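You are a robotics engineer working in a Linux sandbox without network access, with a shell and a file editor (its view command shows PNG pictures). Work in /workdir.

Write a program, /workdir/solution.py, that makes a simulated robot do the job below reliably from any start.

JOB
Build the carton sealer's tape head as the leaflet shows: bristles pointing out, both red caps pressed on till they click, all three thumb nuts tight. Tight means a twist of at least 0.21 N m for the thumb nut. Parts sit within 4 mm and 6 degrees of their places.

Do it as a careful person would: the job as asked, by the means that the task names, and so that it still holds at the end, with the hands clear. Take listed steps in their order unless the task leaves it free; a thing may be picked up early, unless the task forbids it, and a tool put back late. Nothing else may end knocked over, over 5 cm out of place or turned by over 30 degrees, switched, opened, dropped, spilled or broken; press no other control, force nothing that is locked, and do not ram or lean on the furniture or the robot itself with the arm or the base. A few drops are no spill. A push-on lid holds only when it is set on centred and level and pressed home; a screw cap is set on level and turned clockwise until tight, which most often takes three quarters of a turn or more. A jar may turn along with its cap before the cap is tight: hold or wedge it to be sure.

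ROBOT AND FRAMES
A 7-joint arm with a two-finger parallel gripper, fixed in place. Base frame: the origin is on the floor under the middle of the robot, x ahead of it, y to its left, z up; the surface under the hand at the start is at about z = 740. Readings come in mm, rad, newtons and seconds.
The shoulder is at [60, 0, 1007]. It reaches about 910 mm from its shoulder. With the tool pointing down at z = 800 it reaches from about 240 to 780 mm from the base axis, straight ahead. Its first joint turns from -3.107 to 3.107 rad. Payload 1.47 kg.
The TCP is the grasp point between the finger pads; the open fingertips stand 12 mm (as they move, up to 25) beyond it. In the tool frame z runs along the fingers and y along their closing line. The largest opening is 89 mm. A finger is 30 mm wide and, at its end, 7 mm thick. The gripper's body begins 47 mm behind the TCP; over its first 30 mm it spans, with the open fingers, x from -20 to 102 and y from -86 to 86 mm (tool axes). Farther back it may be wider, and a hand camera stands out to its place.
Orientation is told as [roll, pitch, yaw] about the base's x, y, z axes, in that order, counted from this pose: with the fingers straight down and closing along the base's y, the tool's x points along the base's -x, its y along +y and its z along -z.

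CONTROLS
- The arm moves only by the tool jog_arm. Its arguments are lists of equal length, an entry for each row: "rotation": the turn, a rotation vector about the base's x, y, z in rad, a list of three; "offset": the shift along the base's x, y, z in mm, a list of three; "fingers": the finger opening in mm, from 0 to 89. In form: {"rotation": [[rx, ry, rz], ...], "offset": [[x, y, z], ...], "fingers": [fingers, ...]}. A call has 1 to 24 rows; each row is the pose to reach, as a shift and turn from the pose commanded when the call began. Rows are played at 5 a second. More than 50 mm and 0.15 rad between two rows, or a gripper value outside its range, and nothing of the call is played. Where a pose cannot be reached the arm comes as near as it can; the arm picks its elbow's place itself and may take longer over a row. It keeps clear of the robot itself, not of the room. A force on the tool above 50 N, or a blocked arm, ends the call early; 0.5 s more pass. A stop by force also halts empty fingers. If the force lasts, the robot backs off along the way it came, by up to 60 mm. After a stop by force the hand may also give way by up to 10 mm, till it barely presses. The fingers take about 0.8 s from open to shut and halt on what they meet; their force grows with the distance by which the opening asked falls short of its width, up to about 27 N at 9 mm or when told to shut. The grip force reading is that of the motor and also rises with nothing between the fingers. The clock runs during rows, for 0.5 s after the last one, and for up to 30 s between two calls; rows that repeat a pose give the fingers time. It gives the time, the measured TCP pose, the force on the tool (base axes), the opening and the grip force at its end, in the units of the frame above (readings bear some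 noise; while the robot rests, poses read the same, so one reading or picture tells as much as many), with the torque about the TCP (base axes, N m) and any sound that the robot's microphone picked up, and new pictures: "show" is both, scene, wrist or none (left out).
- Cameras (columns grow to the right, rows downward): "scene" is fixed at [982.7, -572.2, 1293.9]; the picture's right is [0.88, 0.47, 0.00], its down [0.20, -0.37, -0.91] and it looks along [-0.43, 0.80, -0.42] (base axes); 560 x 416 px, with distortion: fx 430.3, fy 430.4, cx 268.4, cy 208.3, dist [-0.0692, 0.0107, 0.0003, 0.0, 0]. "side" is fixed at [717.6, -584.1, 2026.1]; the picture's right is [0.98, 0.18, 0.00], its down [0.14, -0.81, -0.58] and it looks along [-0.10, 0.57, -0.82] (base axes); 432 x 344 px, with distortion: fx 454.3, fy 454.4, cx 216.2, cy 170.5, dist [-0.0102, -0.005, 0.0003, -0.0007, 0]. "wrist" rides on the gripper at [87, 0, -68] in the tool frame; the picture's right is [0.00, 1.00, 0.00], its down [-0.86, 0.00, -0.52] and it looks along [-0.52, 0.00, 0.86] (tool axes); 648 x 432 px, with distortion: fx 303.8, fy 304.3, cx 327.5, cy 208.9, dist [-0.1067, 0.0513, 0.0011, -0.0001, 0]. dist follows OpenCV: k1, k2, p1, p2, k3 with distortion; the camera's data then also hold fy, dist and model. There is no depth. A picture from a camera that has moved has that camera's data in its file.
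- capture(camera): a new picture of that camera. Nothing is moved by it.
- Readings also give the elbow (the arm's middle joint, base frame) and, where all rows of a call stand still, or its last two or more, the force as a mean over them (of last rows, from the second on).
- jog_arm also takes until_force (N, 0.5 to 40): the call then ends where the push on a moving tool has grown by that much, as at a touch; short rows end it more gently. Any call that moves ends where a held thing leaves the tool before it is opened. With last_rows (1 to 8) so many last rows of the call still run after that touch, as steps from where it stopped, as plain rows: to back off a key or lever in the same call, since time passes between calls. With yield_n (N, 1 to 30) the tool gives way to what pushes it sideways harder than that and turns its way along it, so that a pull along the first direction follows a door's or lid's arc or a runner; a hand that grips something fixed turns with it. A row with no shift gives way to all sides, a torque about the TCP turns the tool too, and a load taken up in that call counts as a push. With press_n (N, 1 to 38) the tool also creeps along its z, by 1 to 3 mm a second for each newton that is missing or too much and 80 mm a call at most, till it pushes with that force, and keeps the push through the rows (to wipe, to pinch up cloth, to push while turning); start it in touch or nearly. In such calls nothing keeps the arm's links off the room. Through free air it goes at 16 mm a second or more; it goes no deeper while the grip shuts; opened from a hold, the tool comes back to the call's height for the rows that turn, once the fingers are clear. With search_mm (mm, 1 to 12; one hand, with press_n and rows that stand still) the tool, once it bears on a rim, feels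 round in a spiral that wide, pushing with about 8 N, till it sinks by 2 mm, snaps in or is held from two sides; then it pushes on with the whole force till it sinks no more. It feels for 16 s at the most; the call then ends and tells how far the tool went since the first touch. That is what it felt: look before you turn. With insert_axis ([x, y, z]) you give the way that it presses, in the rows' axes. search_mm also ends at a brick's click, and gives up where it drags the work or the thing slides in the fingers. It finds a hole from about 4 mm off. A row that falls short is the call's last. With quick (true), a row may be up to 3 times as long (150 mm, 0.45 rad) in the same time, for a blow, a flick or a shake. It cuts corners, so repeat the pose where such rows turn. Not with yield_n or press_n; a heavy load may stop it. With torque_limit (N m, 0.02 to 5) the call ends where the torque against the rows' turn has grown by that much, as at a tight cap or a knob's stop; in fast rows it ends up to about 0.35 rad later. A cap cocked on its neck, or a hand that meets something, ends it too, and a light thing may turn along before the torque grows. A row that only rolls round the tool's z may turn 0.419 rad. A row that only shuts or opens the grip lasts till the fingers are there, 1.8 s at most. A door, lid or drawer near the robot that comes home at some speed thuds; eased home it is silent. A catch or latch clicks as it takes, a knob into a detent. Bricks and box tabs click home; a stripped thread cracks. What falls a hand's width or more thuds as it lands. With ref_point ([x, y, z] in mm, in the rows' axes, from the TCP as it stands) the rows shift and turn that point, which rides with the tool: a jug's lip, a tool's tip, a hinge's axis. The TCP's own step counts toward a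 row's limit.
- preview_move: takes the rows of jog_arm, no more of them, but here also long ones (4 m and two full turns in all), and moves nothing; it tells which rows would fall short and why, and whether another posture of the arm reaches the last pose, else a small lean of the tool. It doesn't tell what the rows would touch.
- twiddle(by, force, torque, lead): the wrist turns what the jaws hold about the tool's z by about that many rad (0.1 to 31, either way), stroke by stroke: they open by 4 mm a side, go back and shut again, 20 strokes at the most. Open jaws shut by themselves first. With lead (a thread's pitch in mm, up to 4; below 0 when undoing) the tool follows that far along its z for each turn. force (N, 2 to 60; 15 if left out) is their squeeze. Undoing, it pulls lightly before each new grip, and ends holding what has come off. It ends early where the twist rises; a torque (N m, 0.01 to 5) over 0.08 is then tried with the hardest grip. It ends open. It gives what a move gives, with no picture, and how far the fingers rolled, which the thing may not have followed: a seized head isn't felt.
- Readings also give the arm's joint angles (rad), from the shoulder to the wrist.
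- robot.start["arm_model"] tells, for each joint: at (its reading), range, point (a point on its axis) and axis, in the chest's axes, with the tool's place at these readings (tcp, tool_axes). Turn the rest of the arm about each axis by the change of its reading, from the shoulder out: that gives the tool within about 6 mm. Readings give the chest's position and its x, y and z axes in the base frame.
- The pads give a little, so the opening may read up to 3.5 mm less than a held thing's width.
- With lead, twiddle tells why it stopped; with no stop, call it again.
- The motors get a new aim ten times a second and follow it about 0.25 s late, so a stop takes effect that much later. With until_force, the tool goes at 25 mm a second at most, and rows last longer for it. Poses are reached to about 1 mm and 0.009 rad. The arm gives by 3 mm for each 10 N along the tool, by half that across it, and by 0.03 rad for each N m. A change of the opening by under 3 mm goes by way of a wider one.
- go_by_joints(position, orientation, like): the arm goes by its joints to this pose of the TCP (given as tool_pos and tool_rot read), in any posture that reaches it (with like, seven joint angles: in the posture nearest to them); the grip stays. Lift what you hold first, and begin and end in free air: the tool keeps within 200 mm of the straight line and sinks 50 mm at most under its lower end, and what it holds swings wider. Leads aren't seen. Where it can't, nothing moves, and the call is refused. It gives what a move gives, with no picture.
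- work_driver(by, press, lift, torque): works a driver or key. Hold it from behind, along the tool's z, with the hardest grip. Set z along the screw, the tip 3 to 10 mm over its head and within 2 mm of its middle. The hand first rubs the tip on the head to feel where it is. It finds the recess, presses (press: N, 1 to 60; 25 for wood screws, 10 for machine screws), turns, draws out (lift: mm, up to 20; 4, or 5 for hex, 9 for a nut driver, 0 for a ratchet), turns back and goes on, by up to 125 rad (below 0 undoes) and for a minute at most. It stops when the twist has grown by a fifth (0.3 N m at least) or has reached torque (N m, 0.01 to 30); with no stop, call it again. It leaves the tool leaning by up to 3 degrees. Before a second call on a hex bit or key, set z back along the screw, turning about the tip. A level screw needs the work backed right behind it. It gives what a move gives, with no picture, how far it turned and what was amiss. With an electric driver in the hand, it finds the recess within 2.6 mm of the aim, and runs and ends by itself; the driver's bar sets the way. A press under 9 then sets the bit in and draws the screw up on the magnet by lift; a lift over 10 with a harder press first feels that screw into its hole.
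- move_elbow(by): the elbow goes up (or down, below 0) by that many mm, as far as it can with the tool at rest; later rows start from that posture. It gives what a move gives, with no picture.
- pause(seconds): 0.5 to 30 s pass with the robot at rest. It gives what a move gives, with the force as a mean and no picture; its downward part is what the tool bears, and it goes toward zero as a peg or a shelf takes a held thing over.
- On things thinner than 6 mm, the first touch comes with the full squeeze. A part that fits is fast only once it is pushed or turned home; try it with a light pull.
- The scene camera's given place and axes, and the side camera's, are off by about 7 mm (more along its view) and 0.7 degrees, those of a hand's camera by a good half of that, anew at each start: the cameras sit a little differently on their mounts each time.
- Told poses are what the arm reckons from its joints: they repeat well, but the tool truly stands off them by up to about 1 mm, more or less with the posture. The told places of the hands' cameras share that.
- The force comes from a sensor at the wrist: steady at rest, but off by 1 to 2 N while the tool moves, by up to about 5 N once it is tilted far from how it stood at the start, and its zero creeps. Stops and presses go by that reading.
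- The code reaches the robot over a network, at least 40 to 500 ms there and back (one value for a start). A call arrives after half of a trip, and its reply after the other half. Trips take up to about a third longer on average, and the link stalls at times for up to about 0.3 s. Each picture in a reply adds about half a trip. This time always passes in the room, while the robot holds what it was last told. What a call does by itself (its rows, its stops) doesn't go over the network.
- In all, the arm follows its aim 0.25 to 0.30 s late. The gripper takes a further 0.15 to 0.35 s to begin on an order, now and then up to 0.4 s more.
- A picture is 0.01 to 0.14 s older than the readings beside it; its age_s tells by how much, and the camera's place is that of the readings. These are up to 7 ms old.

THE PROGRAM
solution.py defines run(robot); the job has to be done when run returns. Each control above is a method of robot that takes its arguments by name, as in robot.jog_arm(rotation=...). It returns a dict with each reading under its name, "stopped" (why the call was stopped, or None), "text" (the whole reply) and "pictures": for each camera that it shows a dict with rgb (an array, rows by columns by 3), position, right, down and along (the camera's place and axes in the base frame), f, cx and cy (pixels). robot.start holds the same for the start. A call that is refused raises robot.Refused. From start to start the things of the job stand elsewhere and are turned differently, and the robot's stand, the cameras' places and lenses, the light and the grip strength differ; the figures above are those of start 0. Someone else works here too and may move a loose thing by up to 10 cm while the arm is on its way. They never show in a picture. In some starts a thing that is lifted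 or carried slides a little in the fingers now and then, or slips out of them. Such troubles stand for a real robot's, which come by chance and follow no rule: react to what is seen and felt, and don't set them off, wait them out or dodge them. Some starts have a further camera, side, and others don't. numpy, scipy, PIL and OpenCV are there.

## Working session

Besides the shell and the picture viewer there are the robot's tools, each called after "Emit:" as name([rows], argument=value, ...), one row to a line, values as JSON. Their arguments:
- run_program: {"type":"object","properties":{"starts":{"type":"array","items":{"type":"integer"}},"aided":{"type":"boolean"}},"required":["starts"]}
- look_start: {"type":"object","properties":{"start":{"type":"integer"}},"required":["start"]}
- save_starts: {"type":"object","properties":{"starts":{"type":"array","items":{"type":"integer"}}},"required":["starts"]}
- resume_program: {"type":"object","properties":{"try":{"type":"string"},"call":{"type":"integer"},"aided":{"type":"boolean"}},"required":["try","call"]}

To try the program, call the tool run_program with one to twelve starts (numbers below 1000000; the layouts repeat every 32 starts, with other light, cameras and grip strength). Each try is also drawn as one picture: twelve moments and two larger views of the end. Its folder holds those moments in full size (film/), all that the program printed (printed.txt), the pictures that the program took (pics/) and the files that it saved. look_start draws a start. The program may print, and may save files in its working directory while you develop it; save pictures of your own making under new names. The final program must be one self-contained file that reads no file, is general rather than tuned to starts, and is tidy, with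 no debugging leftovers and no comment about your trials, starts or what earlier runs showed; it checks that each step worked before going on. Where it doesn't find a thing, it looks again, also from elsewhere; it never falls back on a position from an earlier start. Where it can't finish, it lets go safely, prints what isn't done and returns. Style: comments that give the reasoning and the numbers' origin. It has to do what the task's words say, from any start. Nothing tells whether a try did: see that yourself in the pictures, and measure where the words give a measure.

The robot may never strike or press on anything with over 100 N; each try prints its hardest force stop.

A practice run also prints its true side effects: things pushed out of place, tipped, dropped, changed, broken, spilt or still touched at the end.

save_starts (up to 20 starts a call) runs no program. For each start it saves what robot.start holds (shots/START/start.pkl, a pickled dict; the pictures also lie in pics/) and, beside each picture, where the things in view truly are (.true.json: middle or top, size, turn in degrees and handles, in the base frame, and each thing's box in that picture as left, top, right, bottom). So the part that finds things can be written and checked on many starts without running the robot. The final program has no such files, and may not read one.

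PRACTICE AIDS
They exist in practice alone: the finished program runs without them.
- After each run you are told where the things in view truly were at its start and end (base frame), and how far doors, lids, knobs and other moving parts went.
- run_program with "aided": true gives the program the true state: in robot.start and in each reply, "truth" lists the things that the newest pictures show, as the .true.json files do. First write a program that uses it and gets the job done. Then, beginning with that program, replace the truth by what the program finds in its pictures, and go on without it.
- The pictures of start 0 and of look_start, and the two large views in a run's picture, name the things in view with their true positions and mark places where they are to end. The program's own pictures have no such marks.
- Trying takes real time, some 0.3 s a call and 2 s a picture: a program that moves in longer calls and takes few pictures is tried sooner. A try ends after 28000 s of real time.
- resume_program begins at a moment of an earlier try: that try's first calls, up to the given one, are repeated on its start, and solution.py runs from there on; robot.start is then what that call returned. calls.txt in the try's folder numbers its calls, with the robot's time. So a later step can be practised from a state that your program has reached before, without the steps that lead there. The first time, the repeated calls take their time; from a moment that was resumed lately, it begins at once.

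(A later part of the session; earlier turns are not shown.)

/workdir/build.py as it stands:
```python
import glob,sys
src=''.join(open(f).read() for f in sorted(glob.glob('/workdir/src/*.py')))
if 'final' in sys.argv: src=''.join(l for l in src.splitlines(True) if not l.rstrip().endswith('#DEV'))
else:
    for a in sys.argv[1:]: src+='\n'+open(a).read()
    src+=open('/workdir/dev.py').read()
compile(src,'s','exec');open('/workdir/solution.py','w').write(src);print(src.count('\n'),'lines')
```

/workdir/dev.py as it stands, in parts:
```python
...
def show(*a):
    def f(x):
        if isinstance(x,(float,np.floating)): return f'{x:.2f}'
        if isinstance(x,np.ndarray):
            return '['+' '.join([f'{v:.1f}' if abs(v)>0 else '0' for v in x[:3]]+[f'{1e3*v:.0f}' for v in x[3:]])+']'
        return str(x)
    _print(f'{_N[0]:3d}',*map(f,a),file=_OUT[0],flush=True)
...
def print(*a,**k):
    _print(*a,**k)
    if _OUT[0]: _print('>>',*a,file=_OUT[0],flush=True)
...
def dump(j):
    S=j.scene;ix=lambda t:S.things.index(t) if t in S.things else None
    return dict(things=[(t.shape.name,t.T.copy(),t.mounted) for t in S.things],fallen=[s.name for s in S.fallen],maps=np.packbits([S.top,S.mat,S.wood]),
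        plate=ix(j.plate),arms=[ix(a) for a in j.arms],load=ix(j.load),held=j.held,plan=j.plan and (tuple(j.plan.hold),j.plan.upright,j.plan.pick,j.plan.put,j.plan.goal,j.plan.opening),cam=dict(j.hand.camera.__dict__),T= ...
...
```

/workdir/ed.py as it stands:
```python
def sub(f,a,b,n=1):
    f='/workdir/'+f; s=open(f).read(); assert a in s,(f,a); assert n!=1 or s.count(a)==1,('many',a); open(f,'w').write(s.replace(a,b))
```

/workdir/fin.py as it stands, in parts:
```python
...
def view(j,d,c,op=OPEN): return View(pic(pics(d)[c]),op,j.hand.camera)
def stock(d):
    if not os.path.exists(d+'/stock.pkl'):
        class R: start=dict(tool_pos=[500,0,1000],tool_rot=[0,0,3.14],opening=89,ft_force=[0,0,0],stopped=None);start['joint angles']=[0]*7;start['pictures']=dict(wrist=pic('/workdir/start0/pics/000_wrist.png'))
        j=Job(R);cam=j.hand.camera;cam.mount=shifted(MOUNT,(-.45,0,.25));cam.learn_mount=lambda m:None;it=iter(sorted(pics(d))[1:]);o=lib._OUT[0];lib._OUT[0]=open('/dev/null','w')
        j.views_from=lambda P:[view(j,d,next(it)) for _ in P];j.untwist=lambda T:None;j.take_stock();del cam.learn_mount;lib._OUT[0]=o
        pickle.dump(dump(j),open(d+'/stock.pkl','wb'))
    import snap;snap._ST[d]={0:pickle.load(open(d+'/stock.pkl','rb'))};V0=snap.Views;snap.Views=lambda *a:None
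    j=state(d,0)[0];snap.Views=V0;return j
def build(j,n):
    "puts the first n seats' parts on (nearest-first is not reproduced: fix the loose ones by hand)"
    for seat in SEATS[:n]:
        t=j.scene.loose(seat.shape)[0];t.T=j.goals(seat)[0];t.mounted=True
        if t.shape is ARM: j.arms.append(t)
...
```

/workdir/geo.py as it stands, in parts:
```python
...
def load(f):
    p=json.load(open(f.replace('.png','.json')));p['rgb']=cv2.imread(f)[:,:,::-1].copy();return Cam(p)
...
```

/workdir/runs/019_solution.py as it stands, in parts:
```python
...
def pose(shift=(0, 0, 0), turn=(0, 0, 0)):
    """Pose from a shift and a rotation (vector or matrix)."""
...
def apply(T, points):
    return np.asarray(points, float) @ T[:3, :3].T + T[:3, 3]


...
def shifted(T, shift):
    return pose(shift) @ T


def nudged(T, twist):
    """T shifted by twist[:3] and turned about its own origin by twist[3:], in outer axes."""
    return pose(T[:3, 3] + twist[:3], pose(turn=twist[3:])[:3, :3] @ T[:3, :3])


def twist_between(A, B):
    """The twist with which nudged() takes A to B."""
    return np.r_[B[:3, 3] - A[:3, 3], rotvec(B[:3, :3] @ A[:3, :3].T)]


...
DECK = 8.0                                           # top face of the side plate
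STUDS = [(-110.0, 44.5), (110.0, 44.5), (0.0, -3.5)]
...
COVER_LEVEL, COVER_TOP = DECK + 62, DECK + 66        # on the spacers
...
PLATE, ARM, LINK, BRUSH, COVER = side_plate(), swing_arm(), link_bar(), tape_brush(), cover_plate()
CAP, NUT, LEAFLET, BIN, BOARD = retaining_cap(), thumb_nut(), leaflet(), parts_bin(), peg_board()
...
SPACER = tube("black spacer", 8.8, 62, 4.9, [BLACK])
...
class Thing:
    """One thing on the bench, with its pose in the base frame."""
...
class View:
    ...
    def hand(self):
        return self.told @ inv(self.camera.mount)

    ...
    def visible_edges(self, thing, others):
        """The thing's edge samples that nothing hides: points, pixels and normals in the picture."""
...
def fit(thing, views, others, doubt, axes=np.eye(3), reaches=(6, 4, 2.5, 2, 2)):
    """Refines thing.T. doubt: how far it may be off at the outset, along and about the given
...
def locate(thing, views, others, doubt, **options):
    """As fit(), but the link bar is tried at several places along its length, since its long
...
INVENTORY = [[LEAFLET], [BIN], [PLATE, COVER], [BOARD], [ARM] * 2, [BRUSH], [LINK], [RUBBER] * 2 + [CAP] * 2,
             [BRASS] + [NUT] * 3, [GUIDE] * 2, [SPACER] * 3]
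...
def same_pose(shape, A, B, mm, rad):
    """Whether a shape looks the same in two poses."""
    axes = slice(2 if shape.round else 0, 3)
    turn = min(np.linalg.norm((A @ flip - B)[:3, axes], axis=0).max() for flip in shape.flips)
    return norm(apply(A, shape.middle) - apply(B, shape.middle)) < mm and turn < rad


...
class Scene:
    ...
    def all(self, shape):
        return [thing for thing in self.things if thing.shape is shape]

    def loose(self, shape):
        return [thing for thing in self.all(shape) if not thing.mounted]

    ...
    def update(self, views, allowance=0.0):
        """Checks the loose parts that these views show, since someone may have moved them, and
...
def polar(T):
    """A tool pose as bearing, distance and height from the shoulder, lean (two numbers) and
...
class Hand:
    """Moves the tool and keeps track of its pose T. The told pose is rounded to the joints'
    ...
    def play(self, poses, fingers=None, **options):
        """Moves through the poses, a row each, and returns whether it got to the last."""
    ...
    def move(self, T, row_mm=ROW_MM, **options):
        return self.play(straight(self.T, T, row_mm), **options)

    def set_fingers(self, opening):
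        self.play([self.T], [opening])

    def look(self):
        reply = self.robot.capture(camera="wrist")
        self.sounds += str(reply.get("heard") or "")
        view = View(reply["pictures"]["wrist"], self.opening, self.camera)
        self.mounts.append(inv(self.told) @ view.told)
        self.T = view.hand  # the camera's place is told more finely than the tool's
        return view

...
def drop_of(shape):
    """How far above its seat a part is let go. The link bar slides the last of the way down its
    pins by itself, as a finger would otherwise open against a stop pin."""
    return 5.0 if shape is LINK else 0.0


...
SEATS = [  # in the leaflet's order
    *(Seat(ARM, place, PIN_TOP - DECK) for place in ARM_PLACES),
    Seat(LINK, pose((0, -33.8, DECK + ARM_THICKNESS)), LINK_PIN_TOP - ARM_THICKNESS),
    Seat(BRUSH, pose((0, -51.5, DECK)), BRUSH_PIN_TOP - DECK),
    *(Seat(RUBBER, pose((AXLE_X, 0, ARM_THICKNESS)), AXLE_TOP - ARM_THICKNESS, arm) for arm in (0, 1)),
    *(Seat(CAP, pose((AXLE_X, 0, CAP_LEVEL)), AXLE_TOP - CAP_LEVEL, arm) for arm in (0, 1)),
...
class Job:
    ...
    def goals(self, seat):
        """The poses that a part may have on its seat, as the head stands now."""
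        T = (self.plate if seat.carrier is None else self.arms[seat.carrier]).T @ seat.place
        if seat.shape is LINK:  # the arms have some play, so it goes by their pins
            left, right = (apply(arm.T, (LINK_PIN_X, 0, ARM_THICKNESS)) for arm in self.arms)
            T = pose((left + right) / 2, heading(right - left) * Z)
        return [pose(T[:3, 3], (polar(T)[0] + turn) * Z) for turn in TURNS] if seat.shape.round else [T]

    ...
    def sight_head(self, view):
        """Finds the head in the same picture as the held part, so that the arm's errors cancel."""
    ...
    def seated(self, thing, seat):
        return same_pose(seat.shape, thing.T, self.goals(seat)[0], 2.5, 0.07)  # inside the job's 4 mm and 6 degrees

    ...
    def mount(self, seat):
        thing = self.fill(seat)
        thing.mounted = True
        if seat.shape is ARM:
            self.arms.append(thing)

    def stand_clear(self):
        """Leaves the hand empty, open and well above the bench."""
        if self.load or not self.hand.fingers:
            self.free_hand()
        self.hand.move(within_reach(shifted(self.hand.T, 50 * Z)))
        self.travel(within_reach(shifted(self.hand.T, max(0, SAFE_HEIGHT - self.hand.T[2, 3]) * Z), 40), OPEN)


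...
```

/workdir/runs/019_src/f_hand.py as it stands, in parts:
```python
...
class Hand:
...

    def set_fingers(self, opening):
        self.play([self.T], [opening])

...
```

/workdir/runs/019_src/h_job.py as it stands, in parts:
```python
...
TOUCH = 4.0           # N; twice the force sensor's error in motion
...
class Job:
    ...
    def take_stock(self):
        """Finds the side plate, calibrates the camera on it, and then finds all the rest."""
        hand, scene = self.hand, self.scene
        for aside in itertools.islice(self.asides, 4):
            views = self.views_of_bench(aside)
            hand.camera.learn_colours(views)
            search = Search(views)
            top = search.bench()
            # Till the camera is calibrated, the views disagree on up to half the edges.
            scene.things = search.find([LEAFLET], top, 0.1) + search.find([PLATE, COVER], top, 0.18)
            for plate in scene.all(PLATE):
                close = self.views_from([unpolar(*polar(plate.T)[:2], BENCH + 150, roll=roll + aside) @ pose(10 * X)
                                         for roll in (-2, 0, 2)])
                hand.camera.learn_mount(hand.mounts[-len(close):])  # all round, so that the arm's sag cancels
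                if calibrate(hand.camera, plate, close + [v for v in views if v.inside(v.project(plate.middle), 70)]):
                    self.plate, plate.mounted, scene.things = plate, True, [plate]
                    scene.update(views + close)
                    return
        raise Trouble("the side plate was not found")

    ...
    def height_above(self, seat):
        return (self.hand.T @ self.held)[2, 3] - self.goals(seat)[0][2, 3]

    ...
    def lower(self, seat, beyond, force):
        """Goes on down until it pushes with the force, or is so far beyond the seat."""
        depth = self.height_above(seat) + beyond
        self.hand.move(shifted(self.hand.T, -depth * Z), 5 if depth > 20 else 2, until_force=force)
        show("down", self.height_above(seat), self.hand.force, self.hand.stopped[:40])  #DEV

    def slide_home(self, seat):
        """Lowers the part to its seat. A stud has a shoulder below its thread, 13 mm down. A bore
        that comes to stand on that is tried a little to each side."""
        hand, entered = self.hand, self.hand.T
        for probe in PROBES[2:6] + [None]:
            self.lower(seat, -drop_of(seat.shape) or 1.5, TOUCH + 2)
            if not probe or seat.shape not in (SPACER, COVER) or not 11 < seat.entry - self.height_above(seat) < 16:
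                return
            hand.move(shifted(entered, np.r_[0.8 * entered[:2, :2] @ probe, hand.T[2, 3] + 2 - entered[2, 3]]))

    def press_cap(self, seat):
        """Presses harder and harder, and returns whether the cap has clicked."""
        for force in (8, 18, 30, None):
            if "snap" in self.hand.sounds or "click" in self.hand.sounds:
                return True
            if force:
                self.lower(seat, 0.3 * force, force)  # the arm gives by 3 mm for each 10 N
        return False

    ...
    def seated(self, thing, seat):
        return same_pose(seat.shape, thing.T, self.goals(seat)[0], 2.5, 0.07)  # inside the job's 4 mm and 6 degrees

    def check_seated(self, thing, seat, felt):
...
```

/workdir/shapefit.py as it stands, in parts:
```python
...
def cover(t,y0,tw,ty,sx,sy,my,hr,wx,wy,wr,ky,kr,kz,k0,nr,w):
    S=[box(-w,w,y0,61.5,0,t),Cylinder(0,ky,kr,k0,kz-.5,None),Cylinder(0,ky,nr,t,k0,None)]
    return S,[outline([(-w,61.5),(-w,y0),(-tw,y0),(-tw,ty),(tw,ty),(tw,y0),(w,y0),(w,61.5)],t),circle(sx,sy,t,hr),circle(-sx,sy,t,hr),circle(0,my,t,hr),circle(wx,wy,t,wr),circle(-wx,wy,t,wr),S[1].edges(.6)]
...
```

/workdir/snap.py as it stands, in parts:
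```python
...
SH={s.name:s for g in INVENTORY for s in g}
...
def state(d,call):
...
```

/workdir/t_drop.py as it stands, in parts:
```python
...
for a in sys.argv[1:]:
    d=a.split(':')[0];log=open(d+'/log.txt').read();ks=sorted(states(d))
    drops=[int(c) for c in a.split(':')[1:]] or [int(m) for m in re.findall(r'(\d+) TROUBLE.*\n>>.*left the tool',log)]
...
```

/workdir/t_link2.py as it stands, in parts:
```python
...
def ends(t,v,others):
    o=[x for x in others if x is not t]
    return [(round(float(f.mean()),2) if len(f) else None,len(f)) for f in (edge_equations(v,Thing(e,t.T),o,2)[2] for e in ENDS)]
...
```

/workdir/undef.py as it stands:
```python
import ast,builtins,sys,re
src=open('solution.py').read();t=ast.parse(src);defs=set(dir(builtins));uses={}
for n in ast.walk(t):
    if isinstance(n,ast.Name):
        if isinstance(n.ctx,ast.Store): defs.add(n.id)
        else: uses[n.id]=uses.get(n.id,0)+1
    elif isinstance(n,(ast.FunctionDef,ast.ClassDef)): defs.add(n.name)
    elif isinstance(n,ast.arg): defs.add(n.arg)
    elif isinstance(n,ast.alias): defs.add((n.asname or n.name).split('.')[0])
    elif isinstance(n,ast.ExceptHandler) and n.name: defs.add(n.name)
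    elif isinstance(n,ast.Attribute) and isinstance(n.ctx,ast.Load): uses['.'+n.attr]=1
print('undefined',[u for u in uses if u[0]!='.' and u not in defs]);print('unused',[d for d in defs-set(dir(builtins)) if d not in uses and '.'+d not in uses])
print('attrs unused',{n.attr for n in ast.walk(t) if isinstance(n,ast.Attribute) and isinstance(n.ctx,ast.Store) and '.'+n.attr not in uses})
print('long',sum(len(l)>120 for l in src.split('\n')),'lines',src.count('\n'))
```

```bash
cd /workdir; export OMP_NUM_THREADS=1 OPENBLAS_NUM_THREADS=1; cat > /tmp/t101.py <<'E'
import sys; sys.path.insert(0,'/workdir')
from fin import *
def studz(j,t): return (apply(t.T,np.c_[STUDS,np.zeros(3)])[:,2]-j.goals(SEATS[14])[0][2,3]).round(1)
for d,cs in (('runs/020_start101',(284,309,311,315,317,319,407,434,467)),('runs/019_start89',(265,267,271,273,277,294)),('runs/020_start96',(274,278,301)),('runs/020_start102',(304,306,329))):
    j=stock(d);build(j,15);cover=j.scene.all(COVER)[0];lib._OUT[0]=open('/dev/null','w')
    for n in j.scene.loose(NUT): j.scene.things.remove(n)
    for c in cs:
        v=view(j,d,c,30);cover.mounted=False;cover.T=j.goals(SEATS[14])[0]
        n=len(v.visible_edges(j.plate,j.scene.things)[0])
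        try: j.sight_head(v)
        except Trouble as e: print(e)
        cover.T=j.goals(SEATS[14])[0]
        s=locate(cover,[v],j.scene.things,(1,1,1,.01,.01,.05));a=(round(s,2),studz(j,cover),j.seated(cover,SEATS[14]))
        cover.T=j.goals(SEATS[14])[0]
        s=locate(cover,[v],j.scene.things,(.5,.5,3,.05,.05,.01),reaches=(14,10,6,4,2.5,2,2))
        print(d[-3:],c,n,len(v.visible_edges(cover,j.scene.things)[0]),*a,'|',round(s,2),studz(j,cover),twist_between(j.goals(SEATS[14])[0],cover.T))
E
python3 /tmp/t101.py
```

```text
Traceback (most recent call last):
  File "/tmp/t101.py", line 5, in <module>
    j=stock(d);build(j,15);cover=j.scene.all(COVER)[0];lib._OUT[0]=open('/dev/null','w')
               ~~~~~^^^^^^
  File "/workdir/fin.py", line 18, in build
    t=j.scene.loose(seat.shape)[0];t.T=j.goals(seat)[0];t.mounted=True
      ~~~~~~~~~~~~~~~~~~~~~~~~~^^^
IndexError: list index out of range
```

```bash
cd /workdir; export OMP_NUM_THREADS=1 OPENBLAS_NUM_THREADS=1; python3 - <<'E'
from ed import sub
sub('fin.py',"        t=j.scene.loose(seat.shape)[0];","        if not j.scene.loose(seat.shape): print('missing',seat.shape.name);j.scene.things.append(Thing(seat.shape,pose()))\n        t=j.scene.loose(seat.shape)[0];")
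E
python3 /tmp/t101.py
```

```text
missing white roller
101 284 74 366 1.0 [4.  0.5 0.5] True | 1.0 [4.1 0.5 0.5] [ 0.5   0.22  0.67  0.04 -0.02  0.  ]
101 309 98 343 0.94 [3.7 0.3 2.4] True | 0.94 [3.8 0.3 2.4] [ 0.02 -0.21  2.42  0.01  0.02 -0.01]
101 311 192 492 0.97 [4.  0.3 2.5] True | 0.98 [4.2 0.3 2.6] [ 0.16 -0.16  2.53  0.01  0.02 -0.01]
101 315 100 478 0.95 [3.6 0.2 2.3] True | 0.95 [3.6 0.2 2.3] [ 0.25 -0.2   2.31  0.01  0.02 -0.01]
101 317 150 486 0.97 [3.5 0.1 2.2] True | 0.97 [3.9 0.1 2.4] [ 0.28 -0.16  2.39  0.01  0.02 -0.01]
101 319 146 243 0.71 [ 4.2 -3.1  0.4] True | 0.96 [3.8 0.6 2.5] [1.58 0.3  2.51 0.01 0.01 0.  ]
101 407 86 274 0.69 [3.5 0.4 2.2] True | 0.92 [3.4 2.3 3.3] [-0.09  0.05  3.28 -0.    0.01 -0.01]
101 434 126 404 0.94 [4.  0.  2.2] True | 0.94 [ 4.1 -0.   2.2] [0.32 0.22 2.19 0.01 0.01 0.  ]
101 467 202 544 0.94 [3.9 0.1 1.8] True | 0.94 [3.9 0.1 1.8] [ 0.63  0.5   1.8   0.02  0.01 -0.  ]
t89 265 100 434 0.74 [1.8 1.1 2.8] False | 1.0 [4.3 0.1 4.2] [-0.36  0.63  4.09 -0.02  0.04 -0.  ]
t89 267 159 504 1.0 [4.2 0.4 4.2] False | 1.0 [4.2 0.3 4.2] [-0.61  0.67  4.09 -0.02  0.04 -0.  ]
t89 271 67 478 0.93 [4.4 0.5 4.2] False | 0.93 [4.4 0.4 4.4] [-0.49  0.49  4.22 -0.02  0.04 -0.  ]
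t89 273 171 558 0.99 [3.9 0.8 4.1] False | 0.99 [4.  0.7 4.3] [-0.56  0.71  4.15 -0.02  0.04 -0.01]
t89 277 75 345 0.54 [0.1 1.1 0.9] True | 0.99 [4.  0.1 4. ] [-0.99  0.54  3.85 -0.02  0.04  0.  ]
t89 294 75 333 0.99 [-0.2 -0.4 -0.3] True | 0.99 [-0.2 -0.4 -0.3] [-0.09  0.59 -0.32  0.   -0.    0.  ]
t96 274 76 472 0.99 [3.8 3.8 4.1] False | 0.99 [3.8 3.8 4.1] [ 0.69 -0.32  4.09  0.   -0.   -0.  ]
t96 278 108 550 0.99 [3.9 4.4 4.2] False | 0.98 [3.9 4.4 4.3] [ 0.99 -0.57  4.29  0.   -0.   -0.  ]
t96 301 74 334 0.98 [-0.1 -0.3 -0.1] True | 0.98 [-0.1 -0.3 -0.1] [ 0.19  0.06 -0.06 -0.   -0.    0.01]
102 304 66 448 1.0 [4.  4.4 4.3] False | 1.0 [4.1 4.4 4.3] [ 0.87 -0.83  4.32 -0.    0.    0.  ]
102 306 159 516 0.99 [4.3 4.2 4.3] False | 0.99 [4.3 4.2 4.3] [ 0.62 -0.81  4.28  0.   -0.   -0.  ]
102 329 74 357 0.99 [-0.  -0.1 -0. ] True | 0.99 [ 0.  -0.1 -0. ] [-0.06 -0.5  -0.02  0.   -0.    0.  ]
```

```bash
cd /workdir
cat > exp3.py <<'E'
def run(robot):
    robot.start=dict(robot.pause(seconds=.5),pictures=robot.capture(camera='wrist')['pictures']);hand=Hand(robot);hand.fingers=0
    def brief(n): 
        hand.look();print(n,twist_between(T0,hand.T).round(3),hand.reply['ft_force'],hand.reply['wrist_torque'],hand.stopped,round(hand.reply['time'],1))
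    hand.look();T0=hand.T;print(polar(T0).round(2));brief('start')
    for k in range(2):
        T=hand.T
        t=np.arange(1,25)/24
        r=1.8*np.sin(np.pi*t)
        P=[nudged(T,np.r_[a*np.cos(b),a*np.sin(b),0,0,0,a/200*np.sin(1.7*b)]) for a,b in zip(r,8*np.pi*t)]
        hand.play(P,press_n=4,insert_axis=[0,0,-1]);brief('wiggle');print(hand.reply['text'][:300])
    hand.set_fingers(28);hand.move(hand.T@pose(-50*Z),25);brief('off')
E
python3 build.py exp3.py; cat dev.py | head -50
```

```text
2103 lines


# ---- development harness
import pickle as _pk, time as _tm, traceback as _tb
def show(*a):
    def f(x):
        if isinstance(x,(float,np.floating)): return f'{x:.2f}'
        if isinstance(x,np.ndarray):
            return '['+' '.join([f'{v:.1f}' if abs(v)>0 else '0' for v in x[:3]]+[f'{1e3*v:.0f}' for v in x[3:]])+']'
        return str(x)
    _print(f'{_N[0]:3d}',*map(f,a),file=_OUT[0],flush=True)
import builtins as _b
_print=_b.print;_OUT=[None]
def print(*a,**k):
    _print(*a,**k)
    if _OUT[0]: _print('>>',*a,file=_OUT[0],flush=True)
_N=[0]
class _Log:
    def __init__(s,r): s._r=r; s.start=r.start; s.Refused=r.Refused; s.L=[('start',{},s.strip(r.start))]
    def strip(s,o): return {k:({c:{a:b for a,b in p.items() if a!='rgb'} for c,p in v.items()} if k=='pictures' else v) for k,v in o.items()}
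    def __getattr__(s,n):
        def call(**k):
            _N[0]+=1
            try: o=getattr(s._r,n)(**k)
            except s._r.Refused as e:
                s.L.append((n,k,str(e)));show('REFUSED',n,e);raise
            s.L.append((n,k,s.strip(o)))
            for key in o:
                if 'sound' in key or 'heard' in key: show('SOUND',key,o[key])
            return o
        return call
def dump(j):
    S=j.scene;ix=lambda t:S.things.index(t) if t in S.things else None
    return dict(things=[(t.shape.name,t.T.copy(),t.mounted) for t in S.things],fallen=[s.name for s in S.fallen],maps=np.packbits([S.top,S.mat,S.wood]),
        plate=ix(j.plate),arms=[ix(a) for a in j.arms],load=ix(j.load),held=j.held,plan=j.plan and (tuple(j.plan.hold),j.plan.upright,j.plan.pick,j.plan.put,j.plan.goal,j.plan.opening),cam=dict(j.hand.camera.__dict__),T=j.hand.T,opening=j.hand.opening)
_J=[];_ST={}
if not hasattr(Job,'_dev'):
    Job._dev=True;_oi=Job.__init__;_ol=Hand.look
    def _init(s,r): _oi(s,r);_J.append(s)
    def _look(s): v=_ol(s);_ST[_N[0]]=dump(_J[-1]);return v
    Job.__init__=_init;Hand.look=_look
_run=run
def run(robot):
    r=_Log(robot);_OUT[0]=open('log.txt','w')
    try: _run(r)
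    except Exception: print(_tb.format_exc()[-700:])
    print('calls',len(r.L),'time',[l[2]['time'] for l in r.L if isinstance(l[2],dict) and 'time' in l[2]][-1],'cpu',round(_tm.process_time()))
    _pk.dump(r.L,open('log.pkl','wb'));_pk.dump(_ST,open('states.pkl','wb'))
```

Emit:
resume_program(try="020_start96", call=263)

```text
start 96: the program ran to its end; ended at 804 s after 3 calls; force stops 0; side effects: th cover is still touched; picture: runs/021_start96/film.png
truly, at the start (base frame, mm): tape head side plate middle [521.0, 367.0, 784.0], turned 122.0 degrees; black spacer middle [152.0, 401.0, 771.0], turned 37.0 degrees; black spacer middle [407.0, 606.0, 771.0], turned 15.0 degrees; black spacer middle [338.0, 695.0, 771.0], turned -86.0 degrees; white guide roller middle [423.0, 278.0, 767.0], turned -31.0 degrees; white guide roller middle [315.0, 453.0, 767.0], turned -122.0 degrees; knurled brass roller middle [105.0, 615.0, 767.0], turned -18.0 degrees; yellow swing arm middle [666.0, 257.0, 775.0], turned 51.0 degrees; orange rubber roller middle [14.0, 520.0, 765.0], turned 96.0 degrees; yellow swing arm middle [491.0, 132.0, 775.0], turned 101.0 degrees; orange rubber roller middle [352.0, 487.0, 765.0], turned 138.0 degrees; black link bar middle [350.0, 235.0, 759.0], turned -24.0 degrees; blue tape brush middle [571.0, -19.0, 770.0], turned 23.0 degrees; cover plate middle [857.0, 131.0, 766.0], turned 65.0 degrees; red retaining cap middle [431.0, 513.0, 748.0], turned 3.0 degrees; red retaining cap middle [209.0, 687.0, 748.0], turned -25.0 degrees
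truly, at the end (base frame, mm): tape head side plate middle [521.0, 367.0, 784.0], turned 122.0 degrees; black spacer middle [426.0, 437.0, 780.0], turned 100.0 degrees; black spacer middle [541.0, 250.0, 780.0], turned 73.0 degrees; black spacer middle [524.0, 369.0, 780.0], turned -176.0 degrees; white guide roller middle [448.0, 406.0, 782.0], turned -97.0 degrees; white guide roller middle [523.0, 283.0, 782.0], turned -61.0 degrees; knurled brass roller middle [486.0, 345.0, 782.0], turned -35.0 degrees; yellow swing arm middle [579.0, 322.0, 784.0], turned -4.0 degrees; orange rubber roller middle [527.0, 479.0, 782.0], turned 136.0 degrees; yellow swing arm middle [509.0, 438.0, 784.0], turned 66.0 degrees; orange rubber roller middle [624.0, 320.0, 782.0], turned 108.0 degrees; black link bar middle [551.0, 384.0, 760.0], turned 121.0 degrees; blue tape brush middle [574.0, 399.0, 779.0], turned 121.0 degrees; cover plate middle [521.0, 367.0, 831.0], turned 122.0 degrees; red retaining cap middle [624.0, 319.0, 816.0], turned -141.0 degrees; red retaining cap middle [527.0, 479.0, 816.0], turned -27.0 degrees
Traceback (most recent call last):
  File "solution.py", line 2100, in run
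    try: _run(r)
         ~~~~^^^
  File "solution.py", line 2048, in run
    hand.look();T0=hand.T;print(polar(T0).round(2));brief('start')
    ~~~~~~~~~^^
  File "solution.py", line 2095, in _look
    def _look(s): v=_ol(s);_ST[_N[0]]=dump(_J[-1]);return v
                                           ~~^^^^
IndexError: list index out of range

calls 4 time 802.5 cpu 1
```

```bash
cd /workdir; export OMP_NUM_THREADS=1 OPENBLAS_NUM_THREADS=1
cat > mkexp.py <<'E'
"""mkexp.py rundir nseats body.py -> res.py: injected state + body"""
from fin import *
import base64,zlib
j=stock(sys.argv[1]);build(j,int(sys.argv[2]))
b=base64.b64encode(zlib.compress(pickle.dumps(dump(j)))).decode()
open('/workdir/res.py','w').write(f'''
def run(robot):
    import base64,zlib,pickle
    st=pickle.loads(zlib.decompress(base64.b64decode("{b}")));SH={{s.name:s for g in INVENTORY for s in g}}
    robot.start=dict(robot.pause(seconds=.5),pictures=robot.capture(camera='wrist')['pictures']);j=Job(robot);S=j.scene;hand=j.hand
    for n,T,m in st['things']: S.things.append(Thing(SH[n],T));S.things[-1].mounted=m
    S.top,S.mat,S.wood=np.unpackbits(st['maps'])[:3*S.top.size].reshape(3,*S.top.shape)>0
    j.plate,j.arms=S.things[st['plate']],[S.things[i] for i in st['arms']];j.hand.camera.__dict__.update(st['cam'])
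    np.set_printoptions(precision=1,suppress=True,linewidth=170)
'''+open(sys.argv[3]).read())
E
cat > /tmp/body.py <<'E'
    hand.fingers=0;cover=S.all(COVER)[0];G=cover.T;rng=np.random.default_rng(1)
    def studs():
        v=hand.look();cover.T=G;s=fit(cover,[v],[],(1,1,3,.05,.05,.01),reaches=(20,14,10,6,4,2.5,2,2))
        return f"{apply(cover.T,np.c_[STUDS,np.zeros(3)])[:,2]-G[2,3]} {s:.1f} F{hand.force}"
    print(studs());T0=hand.T;print(polar(T0).round(2).tolist())
    def wiggle():
        T=hand.T;t=np.arange(1,25)/24;r=1.8*np.sin(np.pi*t)
        P=[nudged(T,np.r_[a*np.cos(b),a*np.sin(b),0,0,0,a/200*np.sin(1.7*b)]) for a,b in zip(r,8*np.pi*t)]
        hand.play(P,press_n=4,insert_axis=[0,0,-1])
    wiggle();print(hand.reply['text'][:200]);print(studs())
    for k in range(10):
        e=rng.uniform(-1,1,3)*[1.5,1.5,.007]
        hand.move(shifted(hand.T,(T0[2,3]+3-hand.T[2,3])*Z),3)
        hand.move(nudged(T0,np.r_[e[:2],3,0,0,e[2]]));hand.move(shifted(hand.T,-9*Z),2,until_force=6)
        a=studs();wiggle();print(e*[1,1,1e3],a,'->',studs(),hand.stopped[:50])
E
python3 mkexp.py runs/020_start96 15 /tmp/body.py; python3 build.py res.py
```

```text
2115 lines
```

Emit:
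resume_program(try="020_start96", call=263)

```text
start 96: the program ran to its end; ended at 939 s after 65 calls; force stops 0; side effects: th cover is still touched; picture: runs/022_start96/film.png
truly, at the start (base frame, mm): tape head side plate middle [521.0, 367.0, 784.0], turned 122.0 degrees; black spacer middle [152.0, 401.0, 771.0], turned 37.0 degrees; black spacer middle [407.0, 606.0, 771.0], turned 15.0 degrees; black spacer middle [338.0, 695.0, 771.0], turned -86.0 degrees; white guide roller middle [423.0, 278.0, 767.0], turned -31.0 degrees; white guide roller middle [315.0, 453.0, 767.0], turned -122.0 degrees; knurled brass roller middle [105.0, 615.0, 767.0], turned -18.0 degrees; yellow swing arm middle [666.0, 257.0, 775.0], turned 51.0 degrees; orange rubber roller middle [14.0, 520.0, 765.0], turned 96.0 degrees; yellow swing arm middle [491.0, 132.0, 775.0], turned 101.0 degrees; orange rubber roller middle [352.0, 487.0, 765.0], turned 138.0 degrees; black link bar middle [350.0, 235.0, 759.0], turned -24.0 degrees; blue tape brush middle [571.0, -19.0, 770.0], turned 23.0 degrees; cover plate middle [857.0, 131.0, 766.0], turned 65.0 degrees; red retaining cap middle [431.0, 513.0, 748.0], turned 3.0 degrees; red retaining cap middle [209.0, 687.0, 748.0], turned -25.0 degrees
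truly, at the end (base frame, mm): tape head side plate middle [521.0, 367.0, 784.0], turned 122.0 degrees; black spacer middle [426.0, 437.0, 780.0], turned 100.0 degrees; black spacer middle [541.0, 250.0, 780.0], turned 73.0 degrees; black spacer middle [524.0, 369.0, 780.0], turned -176.0 degrees; white guide roller middle [448.0, 407.0, 782.0], turned -97.0 degrees; white guide roller middle [523.0, 283.0, 782.0], turned -61.0 degrees; knurled brass roller middle [486.0, 345.0, 782.0], turned -35.0 degrees; yellow swing arm middle [579.0, 322.0, 784.0], turned -4.0 degrees; orange rubber roller middle [527.0, 479.0, 782.0], turned 136.0 degrees; yellow swing arm middle [509.0, 438.0, 784.0], turned 66.0 degrees; orange rubber roller middle [624.0, 320.0, 782.0], turned 108.0 degrees; black link bar middle [551.0, 384.0, 760.0], turned 121.0 degrees; blue tape brush middle [574.0, 399.0, 779.0], turned 121.0 degrees; cover plate middle [521.0, 366.0, 827.0], turned 122.0 degrees; red retaining cap middle [624.0, 319.0, 816.0], turned -141.0 degrees; red retaining cap middle [527.0, 479.0, 816.0], turned -27.0 degrees
[5.  3.1 3.9] 1.0 F[-0.2 -0.5 -2.4]
[0.68, 541.1, 850.96, 0.31, -0.32, 0.77]
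time: 810.0
tool_pos: [480.9, 339.1, 846.7]
tool_rot: [-0.007, 0.447, -1.698]
ft_force: [0.2, -0.4, 2.6]
wrist_torque: [0.06, 0.01, -0.07]
opening: 22.0
finger_force: 27.9
joint angles: [-0.007, 0.312
[ 0.2 -0.   0.3] 1.0 F[ 0.2 -0.4  2.6]
[ 0.   1.4 -5. ] [4.5 3.9 4.3] 1.0 F[-0.7 -1.2 -2. ] -> [ 0.  -0.2  0. ] 1.0 F[-2.2 -3.9  2.1] 
[ 1.3 -0.6 -1.1] [ 3.8 -0.   0.4] 1.0 F[-1.5 -0.8 -0.7] -> [-0.2  0.2 -0.1] 1.0 F[-4.4 -3.2  3. ] 
[ 1.  -0.3  0.7] [12.5  1.8  4.5] 1.0 F[-3.4 -0.6 -1.5] -> [ 2.1 -0.2  0. ] 1.0 F[-6.1 -1.1  2.5] 
[-1.4  0.8  0.5] [ 0.1  0.6 -0. ] 1.0 F[-0.4 -0.5 -1.3] -> [-0.3 -0.4 -0.2] 1.0 F[-0.9 -0.8  2.5] 
[-0.5  0.9 -2.8] [4.2 3.7 4. ] 1.0 F[-0.2 -0.9 -2.1] -> [-0.2 -0.4 -0.1] 1.0 F[-0.5 -0.9  2.5] 
[-0.1 -1.1 -1.4] [-0.   0.1  0.1] 1.0 F[ 0.2 -0.3 -0.8] -> [-0.2 -0.3 -0.1] 1.0 F[ 0.7 -0.4  0.5] 
[-0.9 -0.7  3.5] [-0.3 -0.4 -0.2] 1.0 F[-0.1 -0.1  2.6] -> [-0.2 -0.4 -0.2] 1.0 F[-0.1 -0.1  2.8] 
[-0.7 -0.   6.7] [4.8 2.9 4.2] 1.0 F[-0.3 -0.3 -2.1] -> [-0.2 -0.4 -0. ] 1.0 F[0.5 0.  0.7] 
[1.4 0.7 0.6] [4.5 3.8 4.1] 1.0 F[-0.3 -0.5 -2. ] -> [-0.2 -0.4 -0.1] 1.0 F[-2.9 -2.7  2.7] 
[-0.7 -1.   6.6] [4.5 3.9 4. ] 1.0 F[ 0.5 -0.5 -1.5] -> [ 0.1 -0.1  0.2] 1.0 F[0.6 0.4 2.7] 
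calls 66 time 938.1 cpu 2
```

```bash
cd /workdir; export OMP_NUM_THREADS=1 OPENBLAS_NUM_THREADS=1; cat > /tmp/e.py <<'E'
import sys; sys.path.insert(0,'/workdir')
from ed import sub
f='src/h_job.py'
s=open('/workdir/'+f).read();old=s[s.index('    def slide_home'):s.index('    def press_cap')]
sub(f,old,'''    def slide_home(self, seat):
        """Lowers the part to its seat. A stud has a shoulder at the foot of its thread, level with
        the cover plate's top face, and a bore that is 0.7 mm off comes to stand on that."""
        self.lower(seat, -drop_of(seat.shape) or 1.5, TOUCH + 2)
        if seat.shape is COVER:  # one end can stay up unfelt, as the plate tips in the fingers
            self.hand.wiggle_down(TOUCH)
        elif seat.shape is SPACER and abs(DECK + self.height_above(seat) - COVER_TOP) < 3:
            self.hand.wiggle_down(TOUCH)
            show("wiggled", self.height_above(seat), self.hand.force, self.hand.stopped[:40])  #DEV
            self.lower(seat, 1.5, TOUCH + 2)

''')
sub(f,'''        return same_pose(seat.shape, thing.T, self.goals(seat)[0], 2.5, 0.07)  # inside the job's 4 mm and 6 degrees
''','''        """Whether a part is well inside the job's 4 mm and 6 degrees; the cover plate at each stud."""
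        goal = self.goals(seat)[0]
        if seat.shape is COVER and max(apply(inv(goal) @ thing.T, (*stud, 0))[2] for stud in STUDS) > 2.5:
            return False
        return same_pose(seat.shape, thing.T, goal, 2.5, 0.07)
''')
sub(f,'''        hand, scene = self.hand, self.scene
        for _ in range(2):
            view = hand.look()
            self.sight_head(view)
            thing.T = self.goals(seat)[0]
            score = locate(thing, [view], scene.things, (1, 1, 1, 0.01, 0.01, 0.05))
''','''        hand, scene = self.hand, self.scene
        reaches = (20, 14, 10) * (seat.shape is COVER) + (6, 4, 2.5, 2, 2)  # a raised end may be close to the camera
        for _ in range(2):
            view = hand.look()
            self.sight_head(view)
            thing.T = self.goals(seat)[0]
            score = locate(thing, [view], scene.things, (1, 1, 1, 0.01, 0.01, 0.05), reaches=reaches)
''')
sub('src/f_hand.py','''    def set_fingers(self, opening):''','''    def wiggle_down(self, force):
        """Pushes down with the force through four circles that widen to 1.8 mm and close again,
        turning to and fro out of step with them, by up to 1 mm at the cover plate's ends."""
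        shares = np.arange(1, 25) / 24
        twists = [radius * np.array([np.cos(angle), np.sin(angle), 0, 0, 0, np.sin(1.7 * angle) / 200])
                  for radius, angle in zip(1.8 * np.sin(np.pi * shares), 8 * np.pi * shares)]
        self.play([nudged(self.T, twist) for twist in twists], press_n=force, insert_axis=[0, 0, -1])

    def set_fingers(self, opening):''')
E
python3 /tmp/e.py
cat > /tmp/t101.py <<'E'
import sys; sys.path.insert(0,'/workdir')
from fin import *
def studz(j,t): return (apply(t.T,np.c_[STUDS,np.zeros(3)])[:,2]-j.goals(SEATS[14])[0][2,3]).round(1)
R=(20,14,10,6,4,2.5,2,2)
for d,cs in (('runs/020_start101',(284,309,319,407)),('runs/019_start89',(265,277,294)),('runs/020_start96',(274,301)),('runs/020_start102',(304,329))):
    j=stock(d);build(j,15);cover=j.scene.all(COVER)[0];lib._OUT[0]=open('/dev/null','w')
    for n in j.scene.loose(NUT): j.scene.things.remove(n)
    for c in cs:
        v=view(j,d,c,30);cover.mounted=False;cover.T=j.goals(SEATS[14])[0]
        j.sight_head(v);cover.T=j.goals(SEATS[14])[0]
        s=locate(cover,[v],j.scene.things,(1,1,1,.01,.01,.05),reaches=R);print(d[-3:],c,round(s,2),studz(j,cover),j.seated(cover,SEATS[14]))
import re
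for d in sorted(glob.glob('runs/01[45]_start*')):
    L=open(d+'/log.txt').read()
    if '== cover' not in L: continue
    c=int(re.search(r'(\d+) seated',L[L.index('== cover'):])[1])
    j,V=state(d,c);v=V[c];cover=j.scene.all(COVER)[0];j.sight_head(v);cover.T=j.goals(SEATS[14])[0]
    s=locate(cover,[v],j.scene.things,(1,1,1,.01,.01,.05),reaches=R);print(d[-3:],c,round(s,2),studz(j,cover),j.seated(cover,SEATS[14]))
E
python3 /tmp/t101.py; awk '$1>195&&$1<240{printf "%s%s ", $1,substr($4,1,1)}' runs/020_start102/calls.txt
```

```text
missing white roller
101 284 1.0 [4.  0.5 0.5] False
101 309 0.94 [3.7 0.3 2.4] False
101 319 0.95 [3.3 0.7 2.3] False
101 407 0.92 [3.3 1.9 3.1] False
t89 265 1.0 [4.3 0.2 4.2] False
t89 277 0.99 [4.  0.2 4. ] False
t89 294 0.99 [-0.2 -0.4 -0.3] True
t96 274 0.99 [3.8 3.8 4.1] False
t96 301 0.98 [-0.  -0.2  0. ] True
102 304 1.0 [4.  4.4 4.3] False
102 329 0.99 [-0.  -0.1 -0. ] True
t40 274 0.99 [-0.2  0.2 -0.1] True
t49 275 0.99 [0.4 0.1 0.3] True
t50 345 0.99 [0.2 0.5 0.3] True
t52 276 0.99 [-0.   4.2  0.5] False
t53 325 1.0 [0.  0.1 0.1] True
t54 294 1.0 [-0.3  0.2  0. ] True
t56 271 0.99 [0.2 0.2 0.2] True
t60 291 0.98 [0.6 0.2 0.4] True
t61 270 0.99 [-0.   0.3  0.1] True
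t63 277 0.99 [0.  0.2 0.2] True
t57 271 1.0 [-0.2  0.1  0.1] True
t59 269 0.97 [-0.1  0.2 -0.1] True
t64 272 1.0 [0.2 0.1 0.3] True
t65 328 0.98 [-0.1  0.1  0.1] True
t66 295 1.0 [0.2 0.3 0.3] True
t67 291 0.99 [0.2 0.  0.1] True
t68 298 0.99 [3.9 0.6 0.8] False
t69 352 0.99 [ 1.2 -0.7  0.3] True
t76 273 1.0 [ 0.1 -0.2  0.1] True
t78 295 0.99 [ 0.4 -0.3  0. ] True
t87 314 1.0 [-0.1 -0.1  0. ] True
t90 293 0.99 [-0.1 -0.   0.1] True
196j 197c 198j 199j 200j 201j 202c 203j 204c 205j 206j 207c 208j 209j 210c 211j 212c 213j 214j 215j 216j 217c 218j 219c 220j 221j 222c 223j 224j 225c 226j 227c 228j 229j 230j 231j 232c 233j 234c 235j 236j 237c 238j 239j 
```

```bash
cd /workdir; export OMP_NUM_THREADS=1 OPENBLAS_NUM_THREADS=1
cat > /tmp/body.py <<'E'
    hand.fingers=hand.opening
    for seat in SEATS[11:15]:
        show("==", seat.shape.name, round(j.hand.reply["time"]));j.mount(seat)
    j.stand_clear()
E
python3 mkexp.py runs/020_start102 11 /tmp/body.py; python3 build.py res.py
```

```text
2118 lines
```

Emit:
resume_program(try="020_start102", call=217)

```text
start 102: the program ran to its end; ended at 787 s after 70 calls; force stops 0; side effects: none; picture: runs/023_start102/film.png
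truly, at the start (base frame, mm): tape head side plate middle [497.0, -113.0, 784.0], turned -106.0 degrees; black spacer middle [456.0, 103.0, 771.0], turned 113.0 degrees; black spacer middle [310.0, 328.0, 771.0], turned 56.0 degrees; black spacer middle [295.0, 269.0, 771.0], turned 21.0 degrees; white guide roller middle [552.0, 407.0, 767.0], turned 119.0 degrees; white guide roller middle [604.0, 400.0, 767.0], turned -161.0 degrees; knurled brass roller middle [367.0, 299.0, 776.0], turned -92.0 degrees; yellow swing arm middle [350.0, -482.0, 775.0], turned -86.0 degrees; orange rubber roller middle [343.0, 49.0, 765.0], turned -179.0 degrees; yellow swing arm middle [644.0, -233.0, 775.0], turned 86.0 degrees; orange rubber roller middle [317.0, 186.0, 765.0], turned -161.0 degrees; black link bar middle [331.0, -75.0, 759.0], turned -99.0 degrees; blue tape brush middle [542.0, -569.0, 770.0], turned 95.0 degrees; cover plate middle [664.0, -432.0, 771.0], turned 177.0 degrees; red retaining cap middle [660.0, 246.0, 748.0], turned 76.0 degrees; red retaining cap middle [642.0, -89.0, 748.0], turned 9.0 degrees
truly, at the end (base frame, mm): tape head side plate middle [497.0, -113.0, 784.0], turned -106.0 degrees; black spacer middle [570.0, -19.0, 780.0], turned 158.0 degrees; black spacer middle [494.0, -111.0, 780.0], turned 5.0 degrees; black spacer middle [510.0, -230.0, 780.0], turned -161.0 degrees; white guide roller middle [556.0, -55.0, 782.0], turned 148.0 degrees; white guide roller middle [518.0, -193.0, 782.0], turned 50.0 degrees; knurled brass roller middle [537.0, -124.0, 782.0], turned -76.0 degrees; yellow swing arm middle [454.0, -172.0, 784.0], turned -160.0 degrees; orange rubber roller middle [461.0, -6.0, 782.0], turned 66.0 degrees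; yellow swing arm middle [490.0, -40.0, 784.0], turned 130.0 degrees; orange rubber roller middle [411.0, -187.0, 782.0], turned -146.0 degrees; black link bar middle [465.0, -104.0, 760.0], turned -105.0 degrees; blue tape brush middle [438.0, -96.0, 779.0], turned -106.0 degrees; cover plate middle [497.0, -113.0, 827.0], turned -106.0 degrees; red retaining cap middle [412.0, -187.0, 816.0], turned 71.0 degrees; red retaining cap middle [462.0, -6.0, 816.0], turned -73.0 degrees
calls 71 time 787.2 cpu 74
```

```bash
cd /workdir; grep -E "==|down|wiggled|seated|entry|TROUBLE|>>" runs/023_start102/log.txt | cut -c1-140; python3 - <<'E'
import pickle
L=pickle.load(open('/workdir/runs/023_start102/log.pkl','rb'))
for i,l in enumerate(L):
    if 'press_n' in l[1]: print(i,L[i-1][2]['tool_pos'],l[2]['tool_pos'],l[2]['ft_force'],l[2]['stopped'],l[2].get('heard'),round(l[2]['time']-L[i-1][2]['time'],1))
E
```

```text
  2 == black spacer 584
 13 entry True -5.00 [-0.6 -0.9 -0.2]
 14 down 66.15 [-0.6 -0.3 -0.1] stopped in row 4: the force on the tool 
 15 wiggled 29.55 [-0.4 -0.2 -0.7] 
 16 down 0.55 [-1.2 -0.8 3.8] 
 19 seated True 1.00 [0.1 0.1 0.7 1 -1 -0]
 19 == black spacer 637
 31 entry True -5.00 [-0.4 -0.5 0.1]
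 32 down 66.95 [-0.6 0.1 0.7] stopped in row 4: the force on the tool 
 33 wiggled 49.35 [0.2 -0.2 0.2] 
 34 down 0.95 [-0.1 -0.5 1.0] stopped in row 12: the force on the tool
 37 seated True 1.00 [-0.3 -0.0 0.2 -3 -3 0]
 37 == black spacer 694
 48 entry True -5.00 [-0.4 -0.1 -0.4]
 49 down 0.84 [-0.1 0 1.0] stopped in row 17: the force on the tool
 52 seated True 0.95 [0.1 0.1 0.2 2 -0 0]
 52 == cover plate 746
 63 entry True -5.00 [-0.3 -0.1 -2.1]
 64 down 1.96 [0.1 -0.3 -2.0] stopped in row 9: the force on the tool 
 68 seated True 1.00 [0.3 -0.8 0.5 0 1 3]
>> calls 71 time 787.2 cpu 74
15 [569.8, -19.3, 879.1] [569.8, -19.3, 842.5] [-0.4, -0.2, -0.7] None None 5.7
33 [510.6, -230.9, 879.3] [510.3, -231.2, 861.7] [0.2, -0.2, 0.2] None None 5.5
65 [542.4, -128.0, 849.5] [541.9, -128.0, 847.3] [-0.6, 0.0, 0.6] None None 5.8
```

```bash
cd /workdir; export OMP_NUM_THREADS=1 OPENBLAS_NUM_THREADS=1; python3 build.py final; python3 undef.py; grep -n -E "DEV|show\(" solution.py; cp -r src runs/024_src; cp solution.py runs/024_solution.py
```

```text
2027 lines
undefined []
unused ['_']
attrs unused set()
long 0 lines 2027
```

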